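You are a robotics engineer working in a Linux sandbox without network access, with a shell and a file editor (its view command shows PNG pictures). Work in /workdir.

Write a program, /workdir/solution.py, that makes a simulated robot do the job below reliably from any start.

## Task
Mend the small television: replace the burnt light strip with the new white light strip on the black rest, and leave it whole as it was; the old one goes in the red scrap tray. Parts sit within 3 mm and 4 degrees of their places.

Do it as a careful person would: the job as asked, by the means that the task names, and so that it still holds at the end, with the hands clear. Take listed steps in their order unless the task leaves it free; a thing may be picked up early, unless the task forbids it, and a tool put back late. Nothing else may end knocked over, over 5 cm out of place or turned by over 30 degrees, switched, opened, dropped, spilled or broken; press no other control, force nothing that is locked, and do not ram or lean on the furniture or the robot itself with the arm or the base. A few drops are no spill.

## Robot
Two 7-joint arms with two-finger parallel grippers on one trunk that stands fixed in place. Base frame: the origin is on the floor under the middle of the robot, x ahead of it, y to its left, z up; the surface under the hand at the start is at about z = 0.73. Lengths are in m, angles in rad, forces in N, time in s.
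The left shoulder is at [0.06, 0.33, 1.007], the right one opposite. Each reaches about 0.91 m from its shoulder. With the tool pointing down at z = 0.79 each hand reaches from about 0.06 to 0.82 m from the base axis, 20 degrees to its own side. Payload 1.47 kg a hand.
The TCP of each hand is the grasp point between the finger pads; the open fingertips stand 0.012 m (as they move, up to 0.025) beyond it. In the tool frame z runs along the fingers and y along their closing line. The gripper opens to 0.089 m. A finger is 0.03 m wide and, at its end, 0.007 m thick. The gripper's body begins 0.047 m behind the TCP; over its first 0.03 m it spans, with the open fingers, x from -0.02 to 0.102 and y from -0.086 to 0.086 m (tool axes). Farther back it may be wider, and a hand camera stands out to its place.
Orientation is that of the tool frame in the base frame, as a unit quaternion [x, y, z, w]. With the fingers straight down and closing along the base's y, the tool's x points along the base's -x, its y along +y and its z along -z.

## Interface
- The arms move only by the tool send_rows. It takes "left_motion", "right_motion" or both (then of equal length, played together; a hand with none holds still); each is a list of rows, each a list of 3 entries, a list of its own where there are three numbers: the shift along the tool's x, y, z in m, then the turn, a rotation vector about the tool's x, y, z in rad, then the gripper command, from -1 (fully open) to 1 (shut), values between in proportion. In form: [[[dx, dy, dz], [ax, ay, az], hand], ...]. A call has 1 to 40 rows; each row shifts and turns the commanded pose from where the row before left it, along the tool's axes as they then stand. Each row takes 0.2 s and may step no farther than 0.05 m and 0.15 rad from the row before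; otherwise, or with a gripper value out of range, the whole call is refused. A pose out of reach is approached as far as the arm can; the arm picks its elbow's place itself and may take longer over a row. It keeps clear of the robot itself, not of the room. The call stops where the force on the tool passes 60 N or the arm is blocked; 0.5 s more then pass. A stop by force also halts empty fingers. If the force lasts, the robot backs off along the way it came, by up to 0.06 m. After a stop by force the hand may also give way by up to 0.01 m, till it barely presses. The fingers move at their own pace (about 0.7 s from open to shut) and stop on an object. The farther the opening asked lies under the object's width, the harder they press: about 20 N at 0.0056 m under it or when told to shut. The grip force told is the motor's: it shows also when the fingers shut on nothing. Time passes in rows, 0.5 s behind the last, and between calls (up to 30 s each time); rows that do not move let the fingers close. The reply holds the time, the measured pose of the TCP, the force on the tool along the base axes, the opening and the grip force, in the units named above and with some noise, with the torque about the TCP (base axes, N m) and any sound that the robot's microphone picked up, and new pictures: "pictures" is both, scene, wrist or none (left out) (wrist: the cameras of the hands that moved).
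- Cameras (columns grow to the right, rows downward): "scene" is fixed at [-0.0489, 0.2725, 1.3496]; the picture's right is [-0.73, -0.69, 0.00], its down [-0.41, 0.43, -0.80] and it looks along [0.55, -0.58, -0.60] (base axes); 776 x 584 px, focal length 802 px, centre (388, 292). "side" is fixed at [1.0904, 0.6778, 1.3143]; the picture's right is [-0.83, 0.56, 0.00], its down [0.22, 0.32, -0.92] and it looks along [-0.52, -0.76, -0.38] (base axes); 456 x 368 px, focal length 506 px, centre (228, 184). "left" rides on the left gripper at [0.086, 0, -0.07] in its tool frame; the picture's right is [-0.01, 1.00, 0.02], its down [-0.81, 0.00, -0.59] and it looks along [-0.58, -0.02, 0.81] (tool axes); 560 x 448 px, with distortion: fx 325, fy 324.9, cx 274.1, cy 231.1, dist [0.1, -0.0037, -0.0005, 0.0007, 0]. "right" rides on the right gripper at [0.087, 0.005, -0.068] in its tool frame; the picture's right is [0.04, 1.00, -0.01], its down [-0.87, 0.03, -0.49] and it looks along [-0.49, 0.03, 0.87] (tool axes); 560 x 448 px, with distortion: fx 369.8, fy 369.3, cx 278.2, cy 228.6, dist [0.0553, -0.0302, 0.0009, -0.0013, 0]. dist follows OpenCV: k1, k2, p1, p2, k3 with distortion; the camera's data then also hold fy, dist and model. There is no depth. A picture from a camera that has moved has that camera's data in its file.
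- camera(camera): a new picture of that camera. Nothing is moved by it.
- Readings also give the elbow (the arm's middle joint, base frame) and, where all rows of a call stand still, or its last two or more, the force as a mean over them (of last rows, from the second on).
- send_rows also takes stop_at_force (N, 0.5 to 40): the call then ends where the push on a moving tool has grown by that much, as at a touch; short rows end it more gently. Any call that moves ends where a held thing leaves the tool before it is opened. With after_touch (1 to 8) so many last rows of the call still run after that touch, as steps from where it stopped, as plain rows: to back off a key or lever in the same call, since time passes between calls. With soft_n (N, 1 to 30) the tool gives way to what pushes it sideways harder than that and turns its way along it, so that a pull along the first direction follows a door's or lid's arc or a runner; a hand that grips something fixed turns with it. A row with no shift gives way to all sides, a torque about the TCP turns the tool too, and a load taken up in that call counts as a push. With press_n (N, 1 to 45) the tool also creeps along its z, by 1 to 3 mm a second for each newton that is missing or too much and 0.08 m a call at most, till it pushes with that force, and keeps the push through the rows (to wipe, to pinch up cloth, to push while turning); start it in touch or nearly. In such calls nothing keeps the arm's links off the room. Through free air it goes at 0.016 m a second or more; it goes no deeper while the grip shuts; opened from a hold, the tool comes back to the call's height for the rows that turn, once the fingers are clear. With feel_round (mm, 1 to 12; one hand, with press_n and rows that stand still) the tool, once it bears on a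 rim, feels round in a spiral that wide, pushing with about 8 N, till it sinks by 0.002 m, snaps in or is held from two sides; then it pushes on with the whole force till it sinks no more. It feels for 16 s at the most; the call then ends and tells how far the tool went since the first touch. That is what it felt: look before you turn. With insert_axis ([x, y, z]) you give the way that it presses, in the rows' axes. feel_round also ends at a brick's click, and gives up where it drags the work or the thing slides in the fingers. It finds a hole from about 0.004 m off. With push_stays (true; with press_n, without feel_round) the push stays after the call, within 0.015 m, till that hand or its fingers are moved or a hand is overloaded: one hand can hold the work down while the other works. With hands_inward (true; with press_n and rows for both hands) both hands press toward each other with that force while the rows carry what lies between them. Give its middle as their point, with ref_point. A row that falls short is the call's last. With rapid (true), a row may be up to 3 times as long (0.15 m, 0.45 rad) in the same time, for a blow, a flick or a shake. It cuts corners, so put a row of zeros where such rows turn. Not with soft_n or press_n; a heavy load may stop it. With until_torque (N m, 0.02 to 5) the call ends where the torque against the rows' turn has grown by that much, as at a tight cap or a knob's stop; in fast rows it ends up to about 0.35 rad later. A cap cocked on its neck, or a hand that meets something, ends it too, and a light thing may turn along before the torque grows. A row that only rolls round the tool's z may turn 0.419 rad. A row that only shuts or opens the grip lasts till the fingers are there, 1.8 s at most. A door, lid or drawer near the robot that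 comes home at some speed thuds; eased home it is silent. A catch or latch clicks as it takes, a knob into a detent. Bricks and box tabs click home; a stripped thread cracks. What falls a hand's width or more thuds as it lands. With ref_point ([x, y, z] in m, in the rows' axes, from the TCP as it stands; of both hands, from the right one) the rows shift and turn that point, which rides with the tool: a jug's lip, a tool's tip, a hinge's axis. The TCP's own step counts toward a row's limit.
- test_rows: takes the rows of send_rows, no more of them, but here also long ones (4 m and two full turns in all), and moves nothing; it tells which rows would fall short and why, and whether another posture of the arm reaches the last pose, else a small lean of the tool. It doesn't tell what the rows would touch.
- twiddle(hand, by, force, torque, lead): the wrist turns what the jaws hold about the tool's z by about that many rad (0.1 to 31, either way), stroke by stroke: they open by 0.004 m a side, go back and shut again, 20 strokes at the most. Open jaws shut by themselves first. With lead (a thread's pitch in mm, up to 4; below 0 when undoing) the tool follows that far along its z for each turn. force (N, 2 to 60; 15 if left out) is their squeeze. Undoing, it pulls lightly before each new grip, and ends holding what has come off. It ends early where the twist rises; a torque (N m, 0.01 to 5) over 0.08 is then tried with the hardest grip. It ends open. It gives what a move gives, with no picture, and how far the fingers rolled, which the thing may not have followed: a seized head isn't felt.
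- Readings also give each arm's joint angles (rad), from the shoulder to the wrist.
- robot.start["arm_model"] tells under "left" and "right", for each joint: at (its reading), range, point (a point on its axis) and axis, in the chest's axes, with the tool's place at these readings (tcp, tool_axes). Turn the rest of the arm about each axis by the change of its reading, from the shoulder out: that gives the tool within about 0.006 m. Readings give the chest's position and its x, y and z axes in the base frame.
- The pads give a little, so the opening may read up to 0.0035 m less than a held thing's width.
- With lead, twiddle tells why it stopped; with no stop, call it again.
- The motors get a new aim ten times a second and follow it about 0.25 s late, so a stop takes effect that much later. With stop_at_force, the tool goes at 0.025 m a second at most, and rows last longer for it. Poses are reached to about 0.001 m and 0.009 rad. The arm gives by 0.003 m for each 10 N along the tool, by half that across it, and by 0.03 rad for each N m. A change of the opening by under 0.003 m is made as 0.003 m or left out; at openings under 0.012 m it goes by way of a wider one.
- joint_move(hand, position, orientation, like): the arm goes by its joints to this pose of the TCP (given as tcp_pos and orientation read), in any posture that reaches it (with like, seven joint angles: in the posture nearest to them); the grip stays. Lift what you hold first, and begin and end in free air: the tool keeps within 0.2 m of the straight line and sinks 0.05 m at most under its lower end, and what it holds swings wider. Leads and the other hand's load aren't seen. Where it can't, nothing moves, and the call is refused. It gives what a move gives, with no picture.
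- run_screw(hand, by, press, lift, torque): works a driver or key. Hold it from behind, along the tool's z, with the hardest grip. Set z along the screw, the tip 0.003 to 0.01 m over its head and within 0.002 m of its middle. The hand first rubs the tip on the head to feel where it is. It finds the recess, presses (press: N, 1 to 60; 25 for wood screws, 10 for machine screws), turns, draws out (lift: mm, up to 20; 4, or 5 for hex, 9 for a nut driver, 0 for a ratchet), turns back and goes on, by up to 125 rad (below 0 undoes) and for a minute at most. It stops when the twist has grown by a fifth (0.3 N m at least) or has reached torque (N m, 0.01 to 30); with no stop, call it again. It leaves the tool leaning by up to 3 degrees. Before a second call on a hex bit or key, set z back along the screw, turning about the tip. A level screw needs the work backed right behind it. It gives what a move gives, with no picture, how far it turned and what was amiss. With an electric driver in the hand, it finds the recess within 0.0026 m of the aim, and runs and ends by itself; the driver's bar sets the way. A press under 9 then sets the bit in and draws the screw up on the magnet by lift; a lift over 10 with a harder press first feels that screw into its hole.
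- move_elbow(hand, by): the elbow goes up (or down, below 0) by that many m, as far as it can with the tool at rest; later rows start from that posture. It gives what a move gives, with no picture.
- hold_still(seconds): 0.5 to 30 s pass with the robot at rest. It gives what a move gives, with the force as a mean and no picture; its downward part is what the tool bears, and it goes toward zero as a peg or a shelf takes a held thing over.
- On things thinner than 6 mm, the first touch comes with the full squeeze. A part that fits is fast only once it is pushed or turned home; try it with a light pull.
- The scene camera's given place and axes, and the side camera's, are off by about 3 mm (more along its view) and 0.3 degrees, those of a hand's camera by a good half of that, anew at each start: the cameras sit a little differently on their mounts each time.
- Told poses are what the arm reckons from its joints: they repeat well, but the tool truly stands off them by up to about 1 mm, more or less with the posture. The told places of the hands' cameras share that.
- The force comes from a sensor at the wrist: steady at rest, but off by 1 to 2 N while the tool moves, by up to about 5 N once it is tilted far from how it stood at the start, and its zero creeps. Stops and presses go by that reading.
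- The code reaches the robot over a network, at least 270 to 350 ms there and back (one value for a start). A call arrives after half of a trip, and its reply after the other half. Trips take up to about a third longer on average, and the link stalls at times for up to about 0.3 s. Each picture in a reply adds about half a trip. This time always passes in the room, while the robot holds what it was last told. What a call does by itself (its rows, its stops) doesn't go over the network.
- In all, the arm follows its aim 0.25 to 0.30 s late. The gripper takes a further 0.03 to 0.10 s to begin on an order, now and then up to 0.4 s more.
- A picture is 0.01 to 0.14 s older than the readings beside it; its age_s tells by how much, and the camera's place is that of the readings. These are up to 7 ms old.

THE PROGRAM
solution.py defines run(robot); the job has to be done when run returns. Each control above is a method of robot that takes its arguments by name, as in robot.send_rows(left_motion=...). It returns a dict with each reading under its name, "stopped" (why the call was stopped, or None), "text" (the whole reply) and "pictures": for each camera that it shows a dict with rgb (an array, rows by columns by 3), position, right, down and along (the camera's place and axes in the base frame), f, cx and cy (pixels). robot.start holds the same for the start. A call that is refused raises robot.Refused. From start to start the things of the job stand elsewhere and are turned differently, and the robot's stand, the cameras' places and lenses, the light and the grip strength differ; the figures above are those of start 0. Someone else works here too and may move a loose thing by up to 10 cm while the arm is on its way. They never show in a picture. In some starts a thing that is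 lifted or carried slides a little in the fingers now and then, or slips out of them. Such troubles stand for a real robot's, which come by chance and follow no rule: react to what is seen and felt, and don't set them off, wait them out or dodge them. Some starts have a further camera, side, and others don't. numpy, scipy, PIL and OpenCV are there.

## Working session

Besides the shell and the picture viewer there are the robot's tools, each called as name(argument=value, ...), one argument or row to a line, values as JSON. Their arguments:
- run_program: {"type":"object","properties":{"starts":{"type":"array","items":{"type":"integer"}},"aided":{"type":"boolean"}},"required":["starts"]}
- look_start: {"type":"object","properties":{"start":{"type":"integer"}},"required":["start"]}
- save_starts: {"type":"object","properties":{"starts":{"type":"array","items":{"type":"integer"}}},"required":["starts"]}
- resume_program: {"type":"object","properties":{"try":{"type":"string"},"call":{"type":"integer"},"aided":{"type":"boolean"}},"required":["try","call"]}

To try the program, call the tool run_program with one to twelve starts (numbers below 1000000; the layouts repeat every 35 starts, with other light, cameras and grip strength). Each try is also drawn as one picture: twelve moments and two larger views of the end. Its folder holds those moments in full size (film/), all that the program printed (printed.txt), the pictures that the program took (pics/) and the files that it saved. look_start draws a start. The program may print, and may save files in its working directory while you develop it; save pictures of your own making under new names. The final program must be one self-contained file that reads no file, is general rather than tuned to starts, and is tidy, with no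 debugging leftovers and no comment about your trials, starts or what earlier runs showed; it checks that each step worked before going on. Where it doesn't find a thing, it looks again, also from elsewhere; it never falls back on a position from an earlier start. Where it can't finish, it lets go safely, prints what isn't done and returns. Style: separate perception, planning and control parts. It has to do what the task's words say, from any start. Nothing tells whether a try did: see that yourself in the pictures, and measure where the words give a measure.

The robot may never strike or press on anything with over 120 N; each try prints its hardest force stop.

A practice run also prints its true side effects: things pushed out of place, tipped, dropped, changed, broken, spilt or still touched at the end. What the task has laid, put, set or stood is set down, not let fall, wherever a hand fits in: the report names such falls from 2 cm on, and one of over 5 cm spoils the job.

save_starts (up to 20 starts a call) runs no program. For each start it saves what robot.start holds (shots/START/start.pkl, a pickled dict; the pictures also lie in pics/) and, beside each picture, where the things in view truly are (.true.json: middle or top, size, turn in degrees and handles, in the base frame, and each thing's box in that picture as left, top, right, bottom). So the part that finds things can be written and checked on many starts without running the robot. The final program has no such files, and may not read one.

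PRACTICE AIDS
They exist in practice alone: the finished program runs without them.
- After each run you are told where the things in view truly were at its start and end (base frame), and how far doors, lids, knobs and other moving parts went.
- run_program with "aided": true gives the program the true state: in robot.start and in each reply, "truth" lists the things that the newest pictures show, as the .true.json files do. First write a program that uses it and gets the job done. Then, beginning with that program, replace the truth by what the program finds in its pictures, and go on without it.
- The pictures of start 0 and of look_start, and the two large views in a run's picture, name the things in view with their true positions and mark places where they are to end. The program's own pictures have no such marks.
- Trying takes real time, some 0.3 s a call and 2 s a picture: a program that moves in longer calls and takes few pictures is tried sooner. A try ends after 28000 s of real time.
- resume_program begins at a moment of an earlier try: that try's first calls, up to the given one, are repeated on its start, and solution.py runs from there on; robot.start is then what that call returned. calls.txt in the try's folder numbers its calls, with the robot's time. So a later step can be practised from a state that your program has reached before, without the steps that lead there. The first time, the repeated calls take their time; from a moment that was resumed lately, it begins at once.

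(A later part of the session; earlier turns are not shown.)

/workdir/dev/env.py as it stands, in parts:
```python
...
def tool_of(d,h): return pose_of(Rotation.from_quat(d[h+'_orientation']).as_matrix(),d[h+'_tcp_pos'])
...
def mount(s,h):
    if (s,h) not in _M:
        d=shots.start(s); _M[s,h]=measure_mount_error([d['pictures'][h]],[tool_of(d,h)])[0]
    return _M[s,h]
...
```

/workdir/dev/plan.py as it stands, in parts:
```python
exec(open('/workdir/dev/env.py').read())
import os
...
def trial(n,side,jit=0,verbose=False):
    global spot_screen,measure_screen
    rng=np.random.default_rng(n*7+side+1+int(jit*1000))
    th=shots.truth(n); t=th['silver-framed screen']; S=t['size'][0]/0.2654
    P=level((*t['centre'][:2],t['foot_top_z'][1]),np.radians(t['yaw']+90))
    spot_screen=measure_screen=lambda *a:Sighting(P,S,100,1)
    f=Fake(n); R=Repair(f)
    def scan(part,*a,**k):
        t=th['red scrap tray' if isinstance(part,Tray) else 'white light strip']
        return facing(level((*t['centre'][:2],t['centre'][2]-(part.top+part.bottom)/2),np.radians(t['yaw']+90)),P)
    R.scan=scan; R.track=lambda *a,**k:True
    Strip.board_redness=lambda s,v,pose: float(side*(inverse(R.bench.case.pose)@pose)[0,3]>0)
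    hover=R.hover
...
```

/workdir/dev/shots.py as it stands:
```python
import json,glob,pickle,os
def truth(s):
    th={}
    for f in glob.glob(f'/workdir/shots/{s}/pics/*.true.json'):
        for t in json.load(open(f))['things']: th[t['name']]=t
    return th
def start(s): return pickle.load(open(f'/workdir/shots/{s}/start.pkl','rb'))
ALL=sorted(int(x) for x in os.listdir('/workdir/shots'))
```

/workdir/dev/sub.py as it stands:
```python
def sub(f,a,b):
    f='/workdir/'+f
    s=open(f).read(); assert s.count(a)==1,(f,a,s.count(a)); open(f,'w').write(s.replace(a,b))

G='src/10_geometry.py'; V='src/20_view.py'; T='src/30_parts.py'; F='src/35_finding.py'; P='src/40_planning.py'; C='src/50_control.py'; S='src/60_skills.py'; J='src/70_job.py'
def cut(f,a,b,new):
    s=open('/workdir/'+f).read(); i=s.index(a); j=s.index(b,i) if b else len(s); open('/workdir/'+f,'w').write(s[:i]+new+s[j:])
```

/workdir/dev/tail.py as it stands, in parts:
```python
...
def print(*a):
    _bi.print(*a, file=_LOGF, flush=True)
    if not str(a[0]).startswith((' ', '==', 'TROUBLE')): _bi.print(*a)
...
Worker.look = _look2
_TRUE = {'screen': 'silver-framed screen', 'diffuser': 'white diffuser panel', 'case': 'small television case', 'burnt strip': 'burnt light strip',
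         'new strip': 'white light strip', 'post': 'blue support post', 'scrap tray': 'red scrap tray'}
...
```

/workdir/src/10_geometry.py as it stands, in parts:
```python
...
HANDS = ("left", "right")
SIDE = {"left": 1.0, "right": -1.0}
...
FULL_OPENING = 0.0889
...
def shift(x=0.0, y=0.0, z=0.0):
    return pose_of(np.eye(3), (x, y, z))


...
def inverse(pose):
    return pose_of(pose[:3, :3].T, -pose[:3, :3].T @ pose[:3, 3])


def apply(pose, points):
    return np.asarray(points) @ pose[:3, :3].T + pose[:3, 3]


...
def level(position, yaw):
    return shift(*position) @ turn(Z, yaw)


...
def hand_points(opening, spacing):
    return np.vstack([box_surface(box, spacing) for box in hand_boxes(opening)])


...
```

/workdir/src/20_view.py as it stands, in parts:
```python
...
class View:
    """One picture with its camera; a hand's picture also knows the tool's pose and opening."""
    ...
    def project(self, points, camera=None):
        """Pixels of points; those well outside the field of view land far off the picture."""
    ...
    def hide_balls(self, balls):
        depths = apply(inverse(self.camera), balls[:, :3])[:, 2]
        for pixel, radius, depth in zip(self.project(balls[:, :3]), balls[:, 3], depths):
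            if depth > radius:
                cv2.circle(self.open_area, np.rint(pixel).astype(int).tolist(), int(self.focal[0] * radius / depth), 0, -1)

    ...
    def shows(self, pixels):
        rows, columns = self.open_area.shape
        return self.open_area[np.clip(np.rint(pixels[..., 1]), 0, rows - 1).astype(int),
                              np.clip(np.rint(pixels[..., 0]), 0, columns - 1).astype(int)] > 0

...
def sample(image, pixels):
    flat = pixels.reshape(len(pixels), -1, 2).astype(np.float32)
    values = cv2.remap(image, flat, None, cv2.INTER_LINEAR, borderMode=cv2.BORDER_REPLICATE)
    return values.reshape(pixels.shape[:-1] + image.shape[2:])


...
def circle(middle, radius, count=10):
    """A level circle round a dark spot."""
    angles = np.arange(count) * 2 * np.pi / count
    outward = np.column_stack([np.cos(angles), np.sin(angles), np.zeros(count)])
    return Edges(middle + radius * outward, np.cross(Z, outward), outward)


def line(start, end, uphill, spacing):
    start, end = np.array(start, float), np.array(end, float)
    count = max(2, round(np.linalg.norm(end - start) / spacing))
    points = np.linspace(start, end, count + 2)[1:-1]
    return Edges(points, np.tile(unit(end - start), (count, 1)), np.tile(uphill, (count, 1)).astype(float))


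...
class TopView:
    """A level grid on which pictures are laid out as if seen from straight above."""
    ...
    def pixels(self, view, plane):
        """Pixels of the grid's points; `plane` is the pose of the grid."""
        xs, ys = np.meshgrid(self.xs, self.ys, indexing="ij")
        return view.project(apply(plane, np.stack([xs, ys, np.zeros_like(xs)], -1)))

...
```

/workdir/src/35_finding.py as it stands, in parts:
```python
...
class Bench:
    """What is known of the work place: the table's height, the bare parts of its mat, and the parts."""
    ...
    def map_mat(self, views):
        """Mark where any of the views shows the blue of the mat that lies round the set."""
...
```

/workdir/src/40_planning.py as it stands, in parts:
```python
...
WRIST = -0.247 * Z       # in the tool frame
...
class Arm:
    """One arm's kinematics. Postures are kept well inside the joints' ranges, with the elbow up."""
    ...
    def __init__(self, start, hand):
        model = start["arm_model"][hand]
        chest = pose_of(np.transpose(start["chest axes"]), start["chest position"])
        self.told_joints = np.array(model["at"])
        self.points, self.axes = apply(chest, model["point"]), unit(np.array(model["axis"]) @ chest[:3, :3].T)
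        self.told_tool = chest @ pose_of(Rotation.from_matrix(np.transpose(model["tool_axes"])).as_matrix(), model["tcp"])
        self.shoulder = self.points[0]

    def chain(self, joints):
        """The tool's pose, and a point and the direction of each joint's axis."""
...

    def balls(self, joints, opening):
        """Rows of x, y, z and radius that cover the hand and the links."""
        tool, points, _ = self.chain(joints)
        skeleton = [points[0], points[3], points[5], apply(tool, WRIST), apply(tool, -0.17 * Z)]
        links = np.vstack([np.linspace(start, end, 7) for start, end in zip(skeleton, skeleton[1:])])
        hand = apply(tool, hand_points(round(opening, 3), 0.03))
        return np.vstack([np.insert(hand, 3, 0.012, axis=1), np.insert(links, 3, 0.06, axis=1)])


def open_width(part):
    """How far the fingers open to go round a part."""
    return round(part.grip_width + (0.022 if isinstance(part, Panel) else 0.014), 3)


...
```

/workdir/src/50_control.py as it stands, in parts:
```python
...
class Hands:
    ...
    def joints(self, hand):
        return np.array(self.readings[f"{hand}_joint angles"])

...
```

```bash
cd /workdir && cat dev/t.py; cat > /tmp/c.py <<'E'
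exec(open('/workdir/dev/env.py').read())
ims=[]
for n in range(35):
    d=shots.start(n); th=shots.truth(n); z=th['small television case']['foot_top_z'][0] if 'small television case' in th else 0.73
    g=TopView((0.4,-0.25),0.55,0.005)
    acc=np.zeros((len(g.xs),len(g.ys),3)); done=np.zeros(acc.shape[:2],bool)
    for name in ('scene','side','right','left'):
        if name not in d['pictures']: continue
        v=View(d['pictures'][name]); 
        if name in ('scene','side'):
            for h in HANDS: v.hide_balls(Arm(d,h).balls(np.array(d[h+'_joint angles']),0.088))
        px=g.pixels(v,shift(z=z)); m=v.shows(px)&~done
        acc[m]=sample(v.rgb,px)[m]; done|=m
    im=np.clip(acc*1.4,0,255).astype(np.uint8)[::-1,::-1,::-1].copy()
    def P(x,y): return (int((g.ys[-1]-y)/g.cell),int((g.xs[-1]-x)/g.cell))
    cv2.circle(im,P(0.06,-0.33),3,(0,255,0),-1); cv2.circle(im,P(0.06,-0.33),34,(0,255,0),1)
    a=Arm(d,'right'); T,pts,ax=a.chain(np.array(d['right_joint angles']))
    s=1 if ax[3,1]<0 else -1
    cv2.line(im,P(*pts[3,:2]),P(*(pts[3]+s*0.12*ax[3])[:2]),(0,255,255),2); cv2.line(im,P(*pts[3,:2]),P(*T[:2,3]),(255,255,0),1)
    cv2.putText(im,str(n),(2,14),0,0.5,(255,255,255)); ims.append(im)
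cv2.imwrite('/tmp/m.png',np.vstack([np.hstack(ims[i:i+7]) for i in range(0,35,7)]))
E
python /tmp/c.py
```

```text
import sys; A=[int(x) for x in sys.argv[1:]] or range(35); sys.argv=['x']; __name__='x'
exec(open('/workdir/dev/plan.py').read())
_s=Repair.steps; Repair.steps=lambda s:_s(s)[:2]
ims=[]
import io,contextlib
for n in A:
    with contextlib.redirect_stdout(io.StringIO()): R=trial(n,1)
    P=R.planner; B=R.bench; part=B.screen; case=B.case
    pr=P.pry(); pk=P.parking(part)
    print(n,'TV',case.pose[:2,3].round(2),np.degrees(yaw_of(case.pose)).round(),'places',len(P.parking_places(part)),
      pr and (pr[0],pr[1][:2,3].round(2),pr[3]), pk and (pk[0],(inverse(case.pose)@pk[2])[:2,3],np.degrees(yaw_of(inverse(case.pose)@pk[2])).round()),flush=True)
    im=np.dstack([B.bare_mat*200]*3).astype(np.uint8)
    for p in B.placed_parts(): cv2.fillConvexPoly(im,cv2.convexHull(np.column_stack(B.grid.cells(p.corners())[::-1]).astype(np.int32)),(0,0,255))
    if pk: cv2.fillConvexPoly(im,cv2.convexHull(np.column_stack(B.grid.cells(part.corners(pk[2]))[::-1]).astype(np.int32)),(0,155,0))
    im=np.ascontiguousarray(im[::-1,::-1][80:215,20:260]); cv2.putText(im,str(n),(5,20),0,0.6,(0,255,255)); ims.append(im)
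while len(ims)%5: ims.append(ims[0]*0)
cv2.imwrite('pics/m.png',np.vstack([np.hstack(ims[i:i+5]) for i in range(0,len(ims),5)]))
```

View /tmp/m.png

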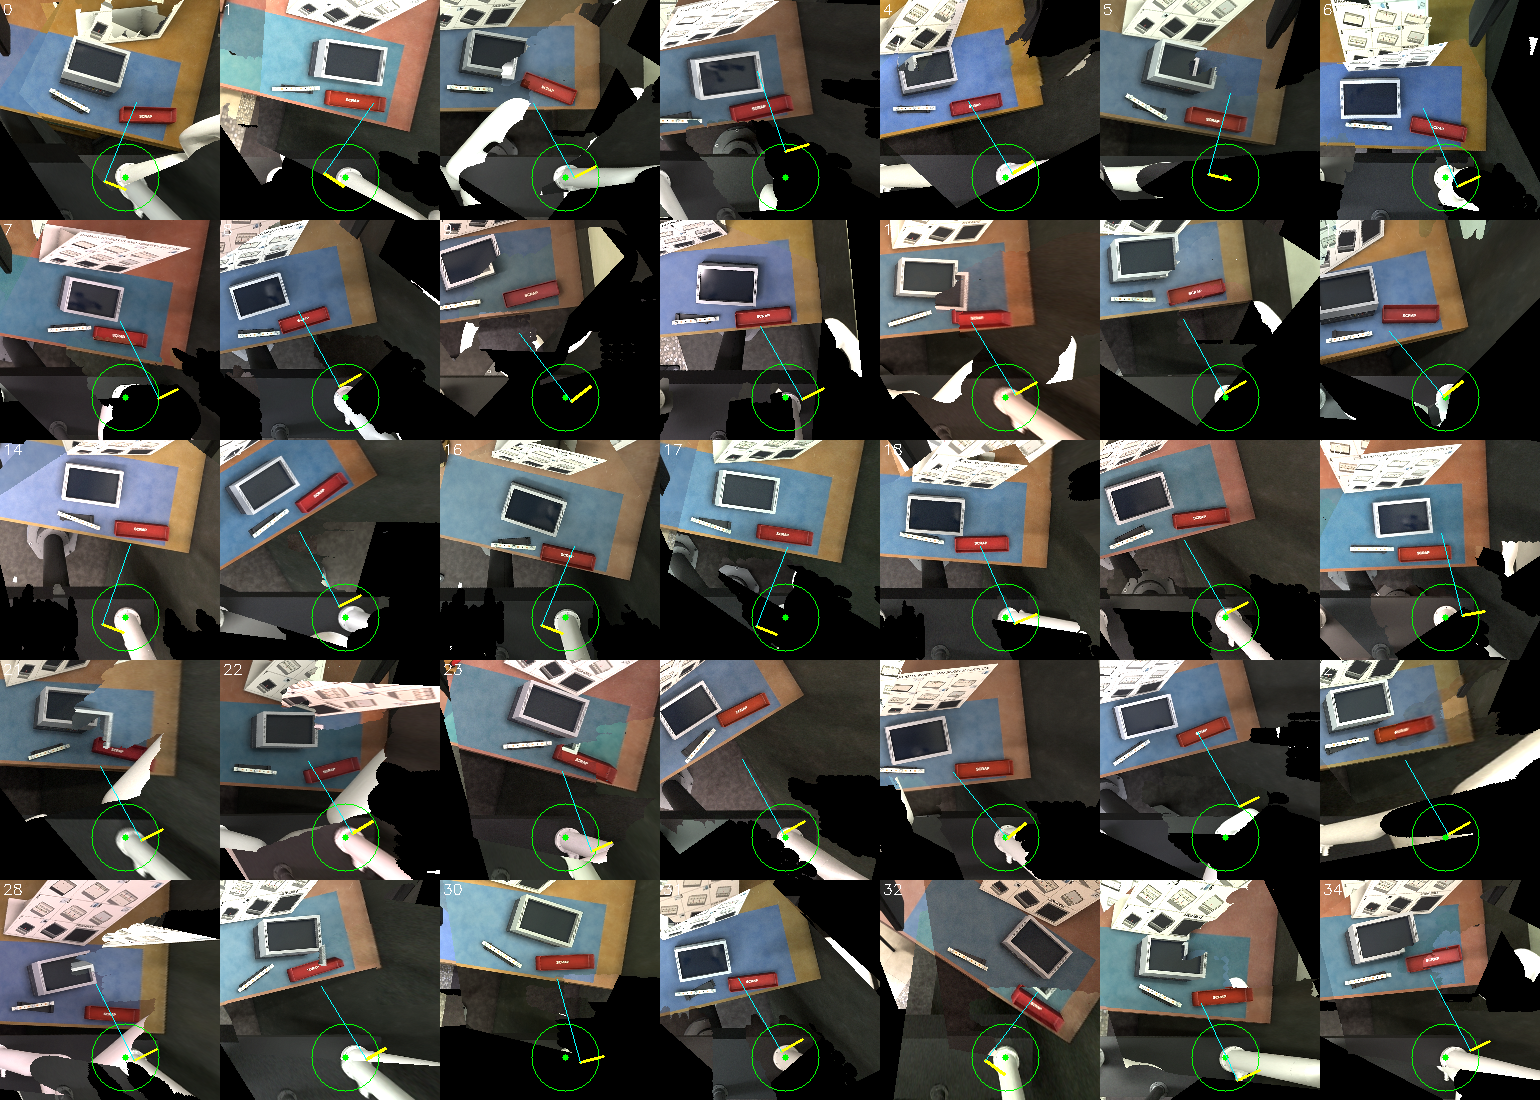

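```bash
cd /workdir && cat > /tmp/c.py <<'E'
exec(open('/workdir/dev/env.py').read())
ims=[]
for n,name in ((3,'side'),(1,'side'),(9,'side'),(12,'side'),(25,'side'),(26,'side'),(0,'side'),(23,'side'),(32,'side')):
    d=shots.start(n); v=View(d['pictures'][name]); im=v.rgb.astype(np.uint8)[:,:,::-1].copy()
    for h in HANDS:
        a=Arm(d,h); tool,p,ax=a.chain(np.array(d[h+'_joint angles']))
        if n==3: print(ax.round(2))
        bend=p[5]+ax[4]*((p[3]-p[5])@ax[4])
        sk=[p[0],p[2],p[3]+0.075*ax[3],0.7*bend+0.3*p[5],p[5]-0.04*ax[5],apply(tool,WRIST),apply(tool,-0.17*Z)]
        L=np.vstack([np.linspace(s,e,4) for s,e in zip(sk,sk[1:])])
        for q,z in zip(v.project(L),apply(inverse(v.camera),L)[:,2]):
            if z>0.1: cv2.circle(im,np.rint(q).astype(int).tolist(),int(v.focal[0]*0.06/z),(0,0,255),1)
    ims.append(cv2.resize(im,(520,420)))
cv2.imwrite('/tmp/m.png',np.vstack([np.hstack(ims[i:i+3]) for i in range(0,9,3)]))
E
python /tmp/c.py
```

```text
[[ 0.    0.   -1.  ]
 [ 1.   -0.    0.  ]
 [-0.   -0.65 -0.76]
 [ 0.43  0.68 -0.59]
 [-0.75  0.63  0.19]
 [ 0.64  0.77 -0.  ]
 [-0.    0.    1.  ]]
[[ 0.    0.    1.  ]
 [ 0.26  0.97  0.  ]
 [ 0.27 -0.07  0.96]
 [-0.3   0.94  0.16]
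 [ 0.86  0.34 -0.37]
 [-0.36  0.93  0.  ]
 [ 0.    0.   -1.  ]]
```

View /tmp/m.png

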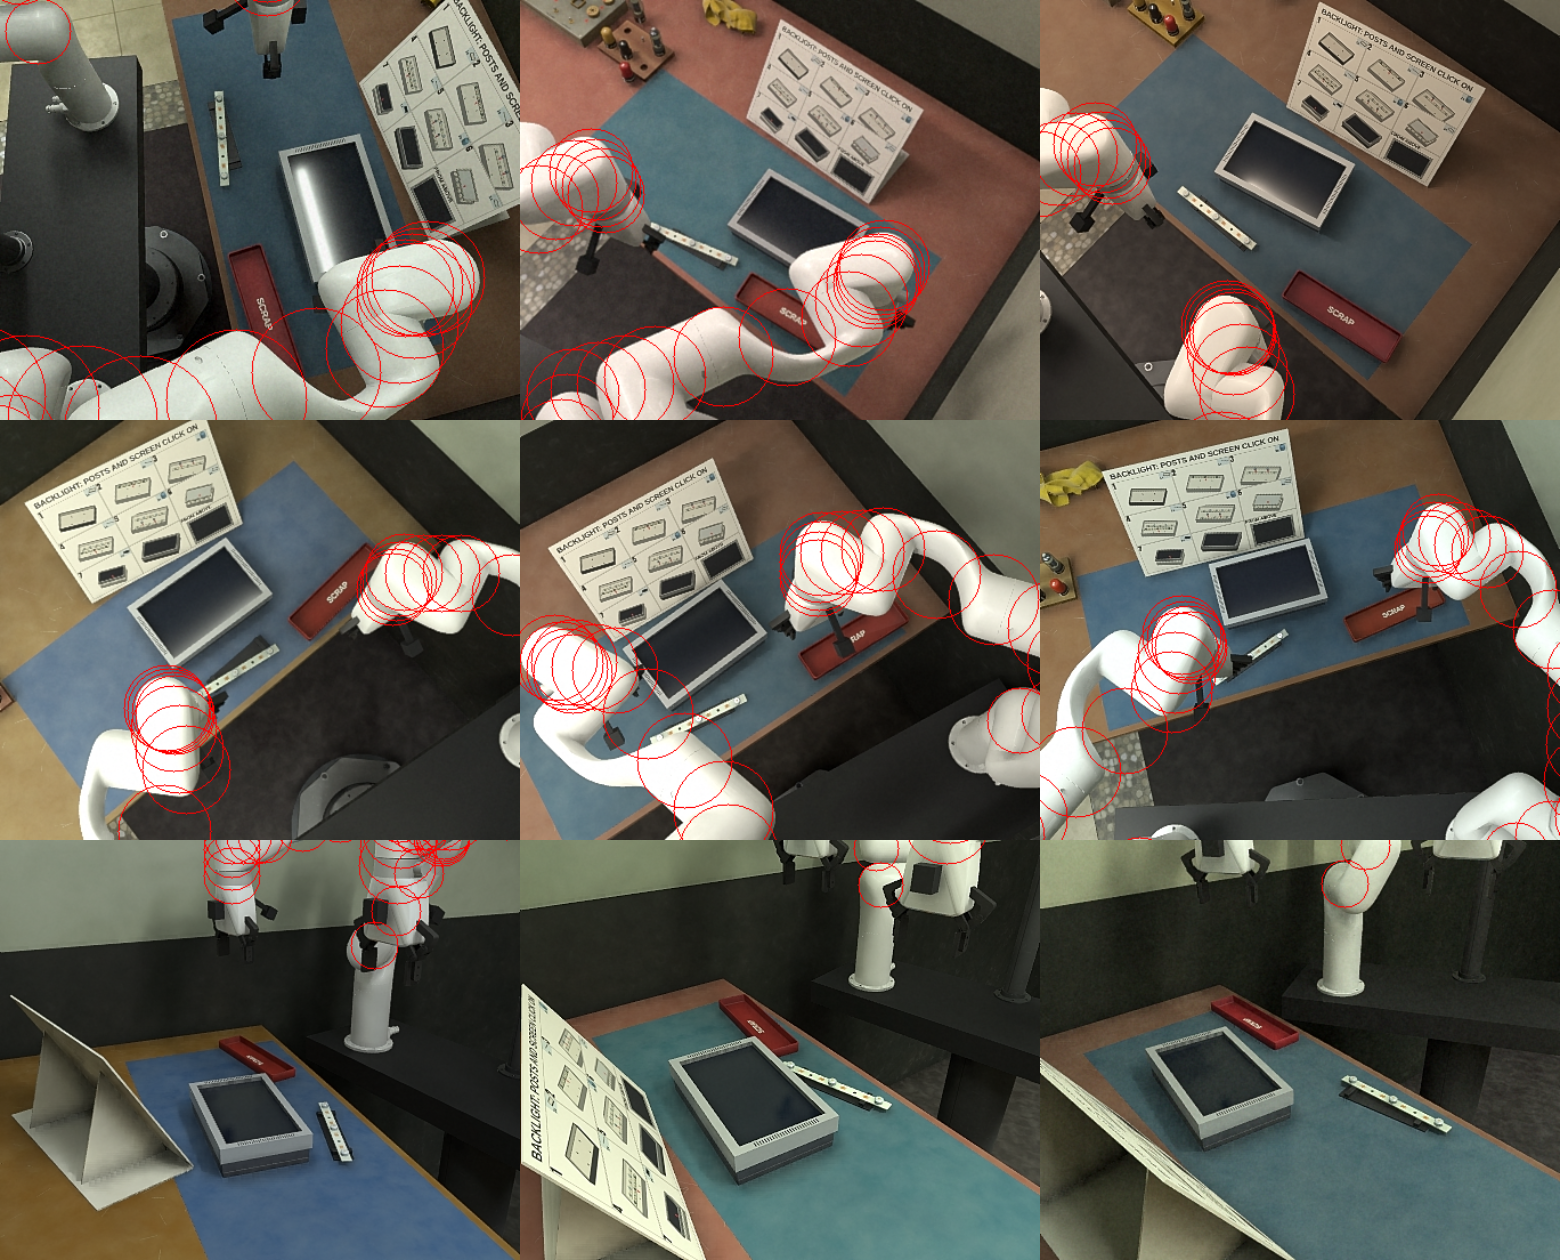

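```bash
cd /workdir && python - <<'E'
s=open('/tmp/c.py').read()
s=s.replace("sk=[p[0],p[2],p[3]+0.075*ax[3],0.7*bend+0.3*p[5],p[5]-0.04*ax[5],","o=SIDE[h]; sk=[p[0],p[2],p[3]+o*0.07*ax[3],p[5]-0.2*ax[4],p[5]-0.05*ax[4]+o*0.06*ax[5],p[5]-o*0.025*ax[5],")
s=s.replace("if n==3: print(ax.round(2))","").replace("(0,'side'),(23,'side'),(32,'side')","(4,'side'),(27,'side'),(13,'scene')")
open('/tmp/c.py','w').write(s)
E
python /tmp/c.py
```

```text
(no output)
```

View /tmp/m.png

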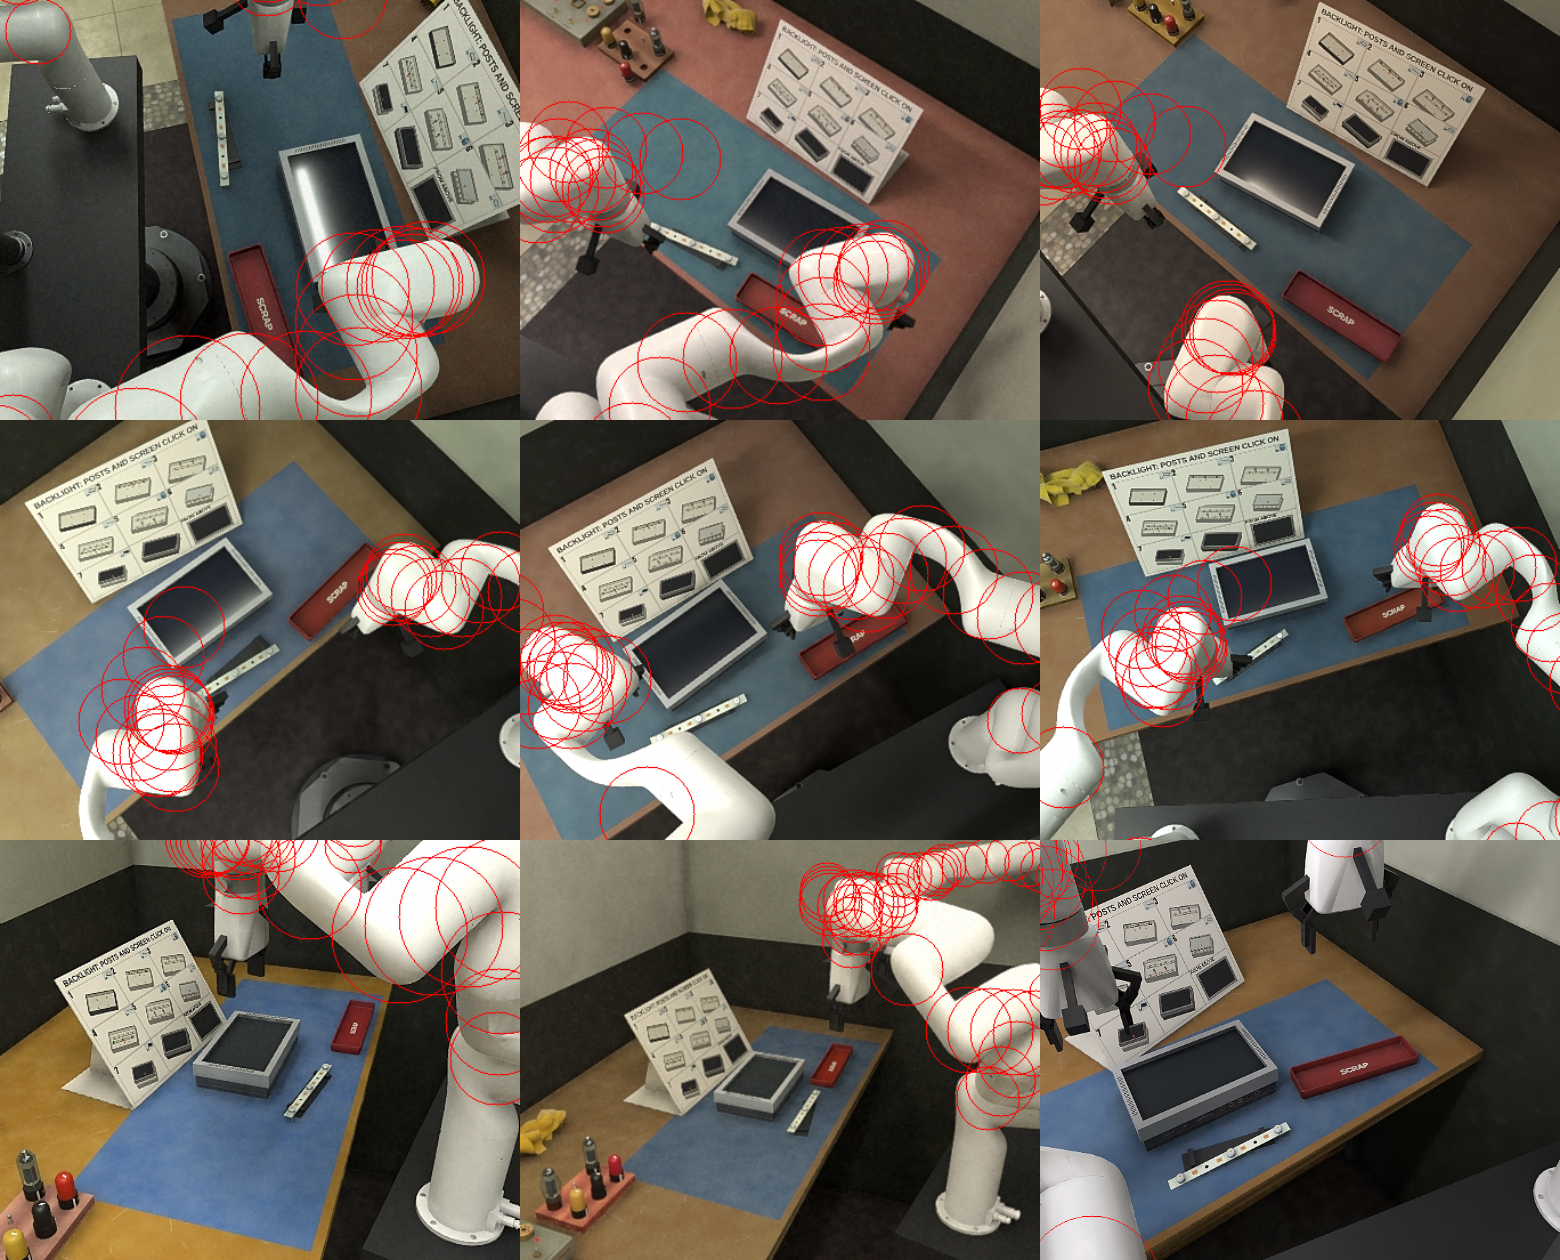

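```bash
cd /workdir && python - <<'E'
exec(open('dev/sub.py').read())
sub(P,'''        self.shoulder = self.points[0]
''','''        self.shoulder, self.side = self.points[0], SIDE[hand]
''')
cut(P,"    def balls(self, joints, opening):","def open_width",'''    def skeleton(self, joints):
        """Points along the middle of the links, which bulge outward at the elbow and before the wrist."""
        tool, points, axes = self.chain(joints)
        wrist, (elbow_out, back, wrist_out) = points[5], self.side * axes[3:6]
        return np.array([points[0], points[2], points[3] + 0.07 * elbow_out, wrist + 0.3 * back, wrist + 0.17 * back,
                         wrist + 0.03 * back + 0.07 * wrist_out, wrist - 0.025 * wrist_out,
                         apply(tool, WRIST), apply(tool, -0.17 * Z)])

    def balls(self, joints, opening):
        """Rows of x, y, z and radius that cover the hand and the links."""
        skeleton = self.skeleton(joints)
        links = np.vstack([np.linspace(start, end, 2 + int(np.linalg.norm(end - start) / 0.05))
                           for start, end in zip(skeleton, skeleton[1:])])
        hand = apply(self.chain(joints)[0], hand_points(round(opening, 3), 0.03))
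        return np.vstack([np.insert(hand, 3, 0.012, axis=1), np.insert(links, 3, 0.06, axis=1)])


''')
E
cat > /tmp/c.py <<'E'
import sys; sys.argv=['x']; __name__='x'
exec(open('/workdir/dev/plan.py').read())
ims=[]
for n in range(35):
    d=shots.start(n); th=shots.truth(n); t=th['silver-framed screen']; S=t['size'][0]/0.2654
    B=Bench(level((*t['centre'][:2],t['foot_top_z'][1]),np.radians(t['yaw']+90)),S)
    vs=[View(p,tool_of(d,k),FULL_OPENING) if k in HANDS else View(p) for k,p in d['pictures'].items()]
    B.map_mat(vs); i,j=np.nonzero(B.bare_mat); mat=np.column_stack([B.grid.xs[i],B.grid.ys[j]])
    ang=np.radians((cv2.minAreaRect(np.float32(mat*1000))[2]+45)%90-45); nrm=np.array([np.sin(ang),-np.cos(ang)])
    e=(mat@nrm).max(); a=Arm(d,'right'); sk=a.skeleton(np.array(d['right_joint angles']))
    # profile across the edge
    v=vs[0]; fw=np.array([np.cos(ang),np.sin(ang)]); f0=np.percentile(mat@fw,[0.2,99.8])
    U,W=np.meshgrid(np.arange(f0[0]-0.1,f0[0]+0.7,0.004),np.arange(-0.1,0.3,0.004),indexing='ij')
    pts=U[...,None]*fw+(W[...,None]+e)*nrm; pts=np.dstack([pts,np.full(U.shape,B.table)])
    im=np.clip(sample(v.rgb,v.project(pts))*1.4,0,255).astype(np.uint8)[:200][::-1,:,::-1].copy(); im[:,25]=(0,255,0); im[::2,50]=(0,0,255)
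    cv2.putText(im,str(n),(2,14),0,0.5,(255,255,255)); ims.append(im)
    print(n,'scale %.2f ang %.0f tv %.0f shoulder->mat end %.3f  start hub->mat end %.3f'%(S,np.degrees(ang),t['yaw']+90,e-a.shoulder[:2]@nrm,e-(sk[:,:2]@nrm).max()))
ims.append(ims[0]*0)
cv2.imwrite('/tmp/m.png',np.vstack([np.hstack(ims[i:i+12]) for i in range(0,36,12)]))
E
python /tmp/c.py
```

```text
0 scale 0.99 ang -13 tv -16 shoulder->mat end 0.132  start hub->mat end 0.114
1 scale 1.05 ang -13 tv -8 shoulder->mat end 0.123  start hub->mat end 0.049
2 scale 1.04 ang 1 tv -9 shoulder->mat end 0.044  start hub->mat end -0.068
3 scale 1.08 ang 8 tv 8 shoulder->mat end 0.045  start hub->mat end -0.045
4 scale 0.94 ang 12 tv 11 shoulder->mat end 0.135  start hub->mat end 0.029
5 scale 1.04 ang -10 tv -13 shoulder->mat end 0.081  start hub->mat end 0.073
6 scale 1.04 ang -1 tv 1 shoulder->mat end 0.065  start hub->mat end -0.060
7 scale 0.98 ang -10 tv -11 shoulder->mat end 0.142  start hub->mat end -0.073
8 scale 0.93 ang 11 tv 17 shoulder->mat end 0.099  start hub->mat end 0.049
9 scale 1.05 ang 8 tv 18 shoulder->mat end 0.033  start hub->mat end -0.055
10 scale 1.04 ang 5 tv -3 shoulder->mat end 0.089  start hub->mat end -0.062
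11 scale 0.99 ang 6 tv -3 shoulder->mat end 0.062  start hub->mat end -0.056
12 scale 1.07 ang 8 tv 5 shoulder->mat end 0.067  start hub->mat end 0.003
13 scale 1.03 ang 13 tv 10 shoulder->mat end 0.056  start hub->mat end -0.002
14 scale 1.00 ang -10 tv -8 shoulder->mat end 0.124  start hub->mat end 0.114
15 scale 0.97 ang 31 tv 32 shoulder->mat end 0.373  start hub->mat end 0.282
16 scale 1.01 ang -13 tv -18 shoulder->mat end 0.142  start hub->mat end 0.130
17 scale 1.00 ang -11 tv -8 shoulder->mat end 0.097  start hub->mat end 0.097
18 scale 0.99 ang -4 tv -4 shoulder->mat end 0.055  start hub->mat end -0.058
19 scale 1.02 ang 15 tv 18 shoulder->mat end 0.137  start hub->mat end 0.058
20 scale 0.97 ang 2 tv 5 shoulder->mat end 0.101  start hub->mat end -0.051
21 scale 0.95 ang -3 tv -6 shoulder->mat end 0.083  start hub->mat end -0.059
22 scale 0.95 ang -4 tv -2 shoulder->mat end 0.039  start hub->mat end -0.054
23 scale 1.08 ang -14 tv -19 shoulder->mat end 0.150  start hub->mat end -0.047
24 scale 0.97 ang 32 tv 33 shoulder->mat end 0.328  start hub->mat end 0.239
25 scale 1.06 ang 6 tv 11 shoulder->mat end 0.031  start hub->mat end -0.039
26 scale 0.95 ang 14 tv 13 shoulder->mat end 0.171  start hub->mat end 0.003
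27 scale 0.98 ang 10 tv 12 shoulder->mat end 0.102  start hub->mat end 0.017
28 scale 0.94 ang -2 tv 12 shoulder->mat end 0.053  start hub->mat end -0.057
29 scale 0.95 ang 13 tv 4 shoulder->mat end 0.144  start hub->mat end -0.020
30 scale 1.01 ang -9 tv -18 shoulder->mat end 0.074  start hub->mat end -0.071
31 scale 0.93 ang 14 tv 10 shoulder->mat end 0.145  start hub->mat end 0.088
32 scale 0.99 ang -33 tv -41 shoulder->mat end 0.100  start hub->mat end 0.083
33 scale 1.02 ang -4 tv -5 shoulder->mat end 0.075  start hub->mat end -0.058
34 scale 1.04 ang 6 tv 13 shoulder->mat end 0.133  start hub->mat end -0.056
```

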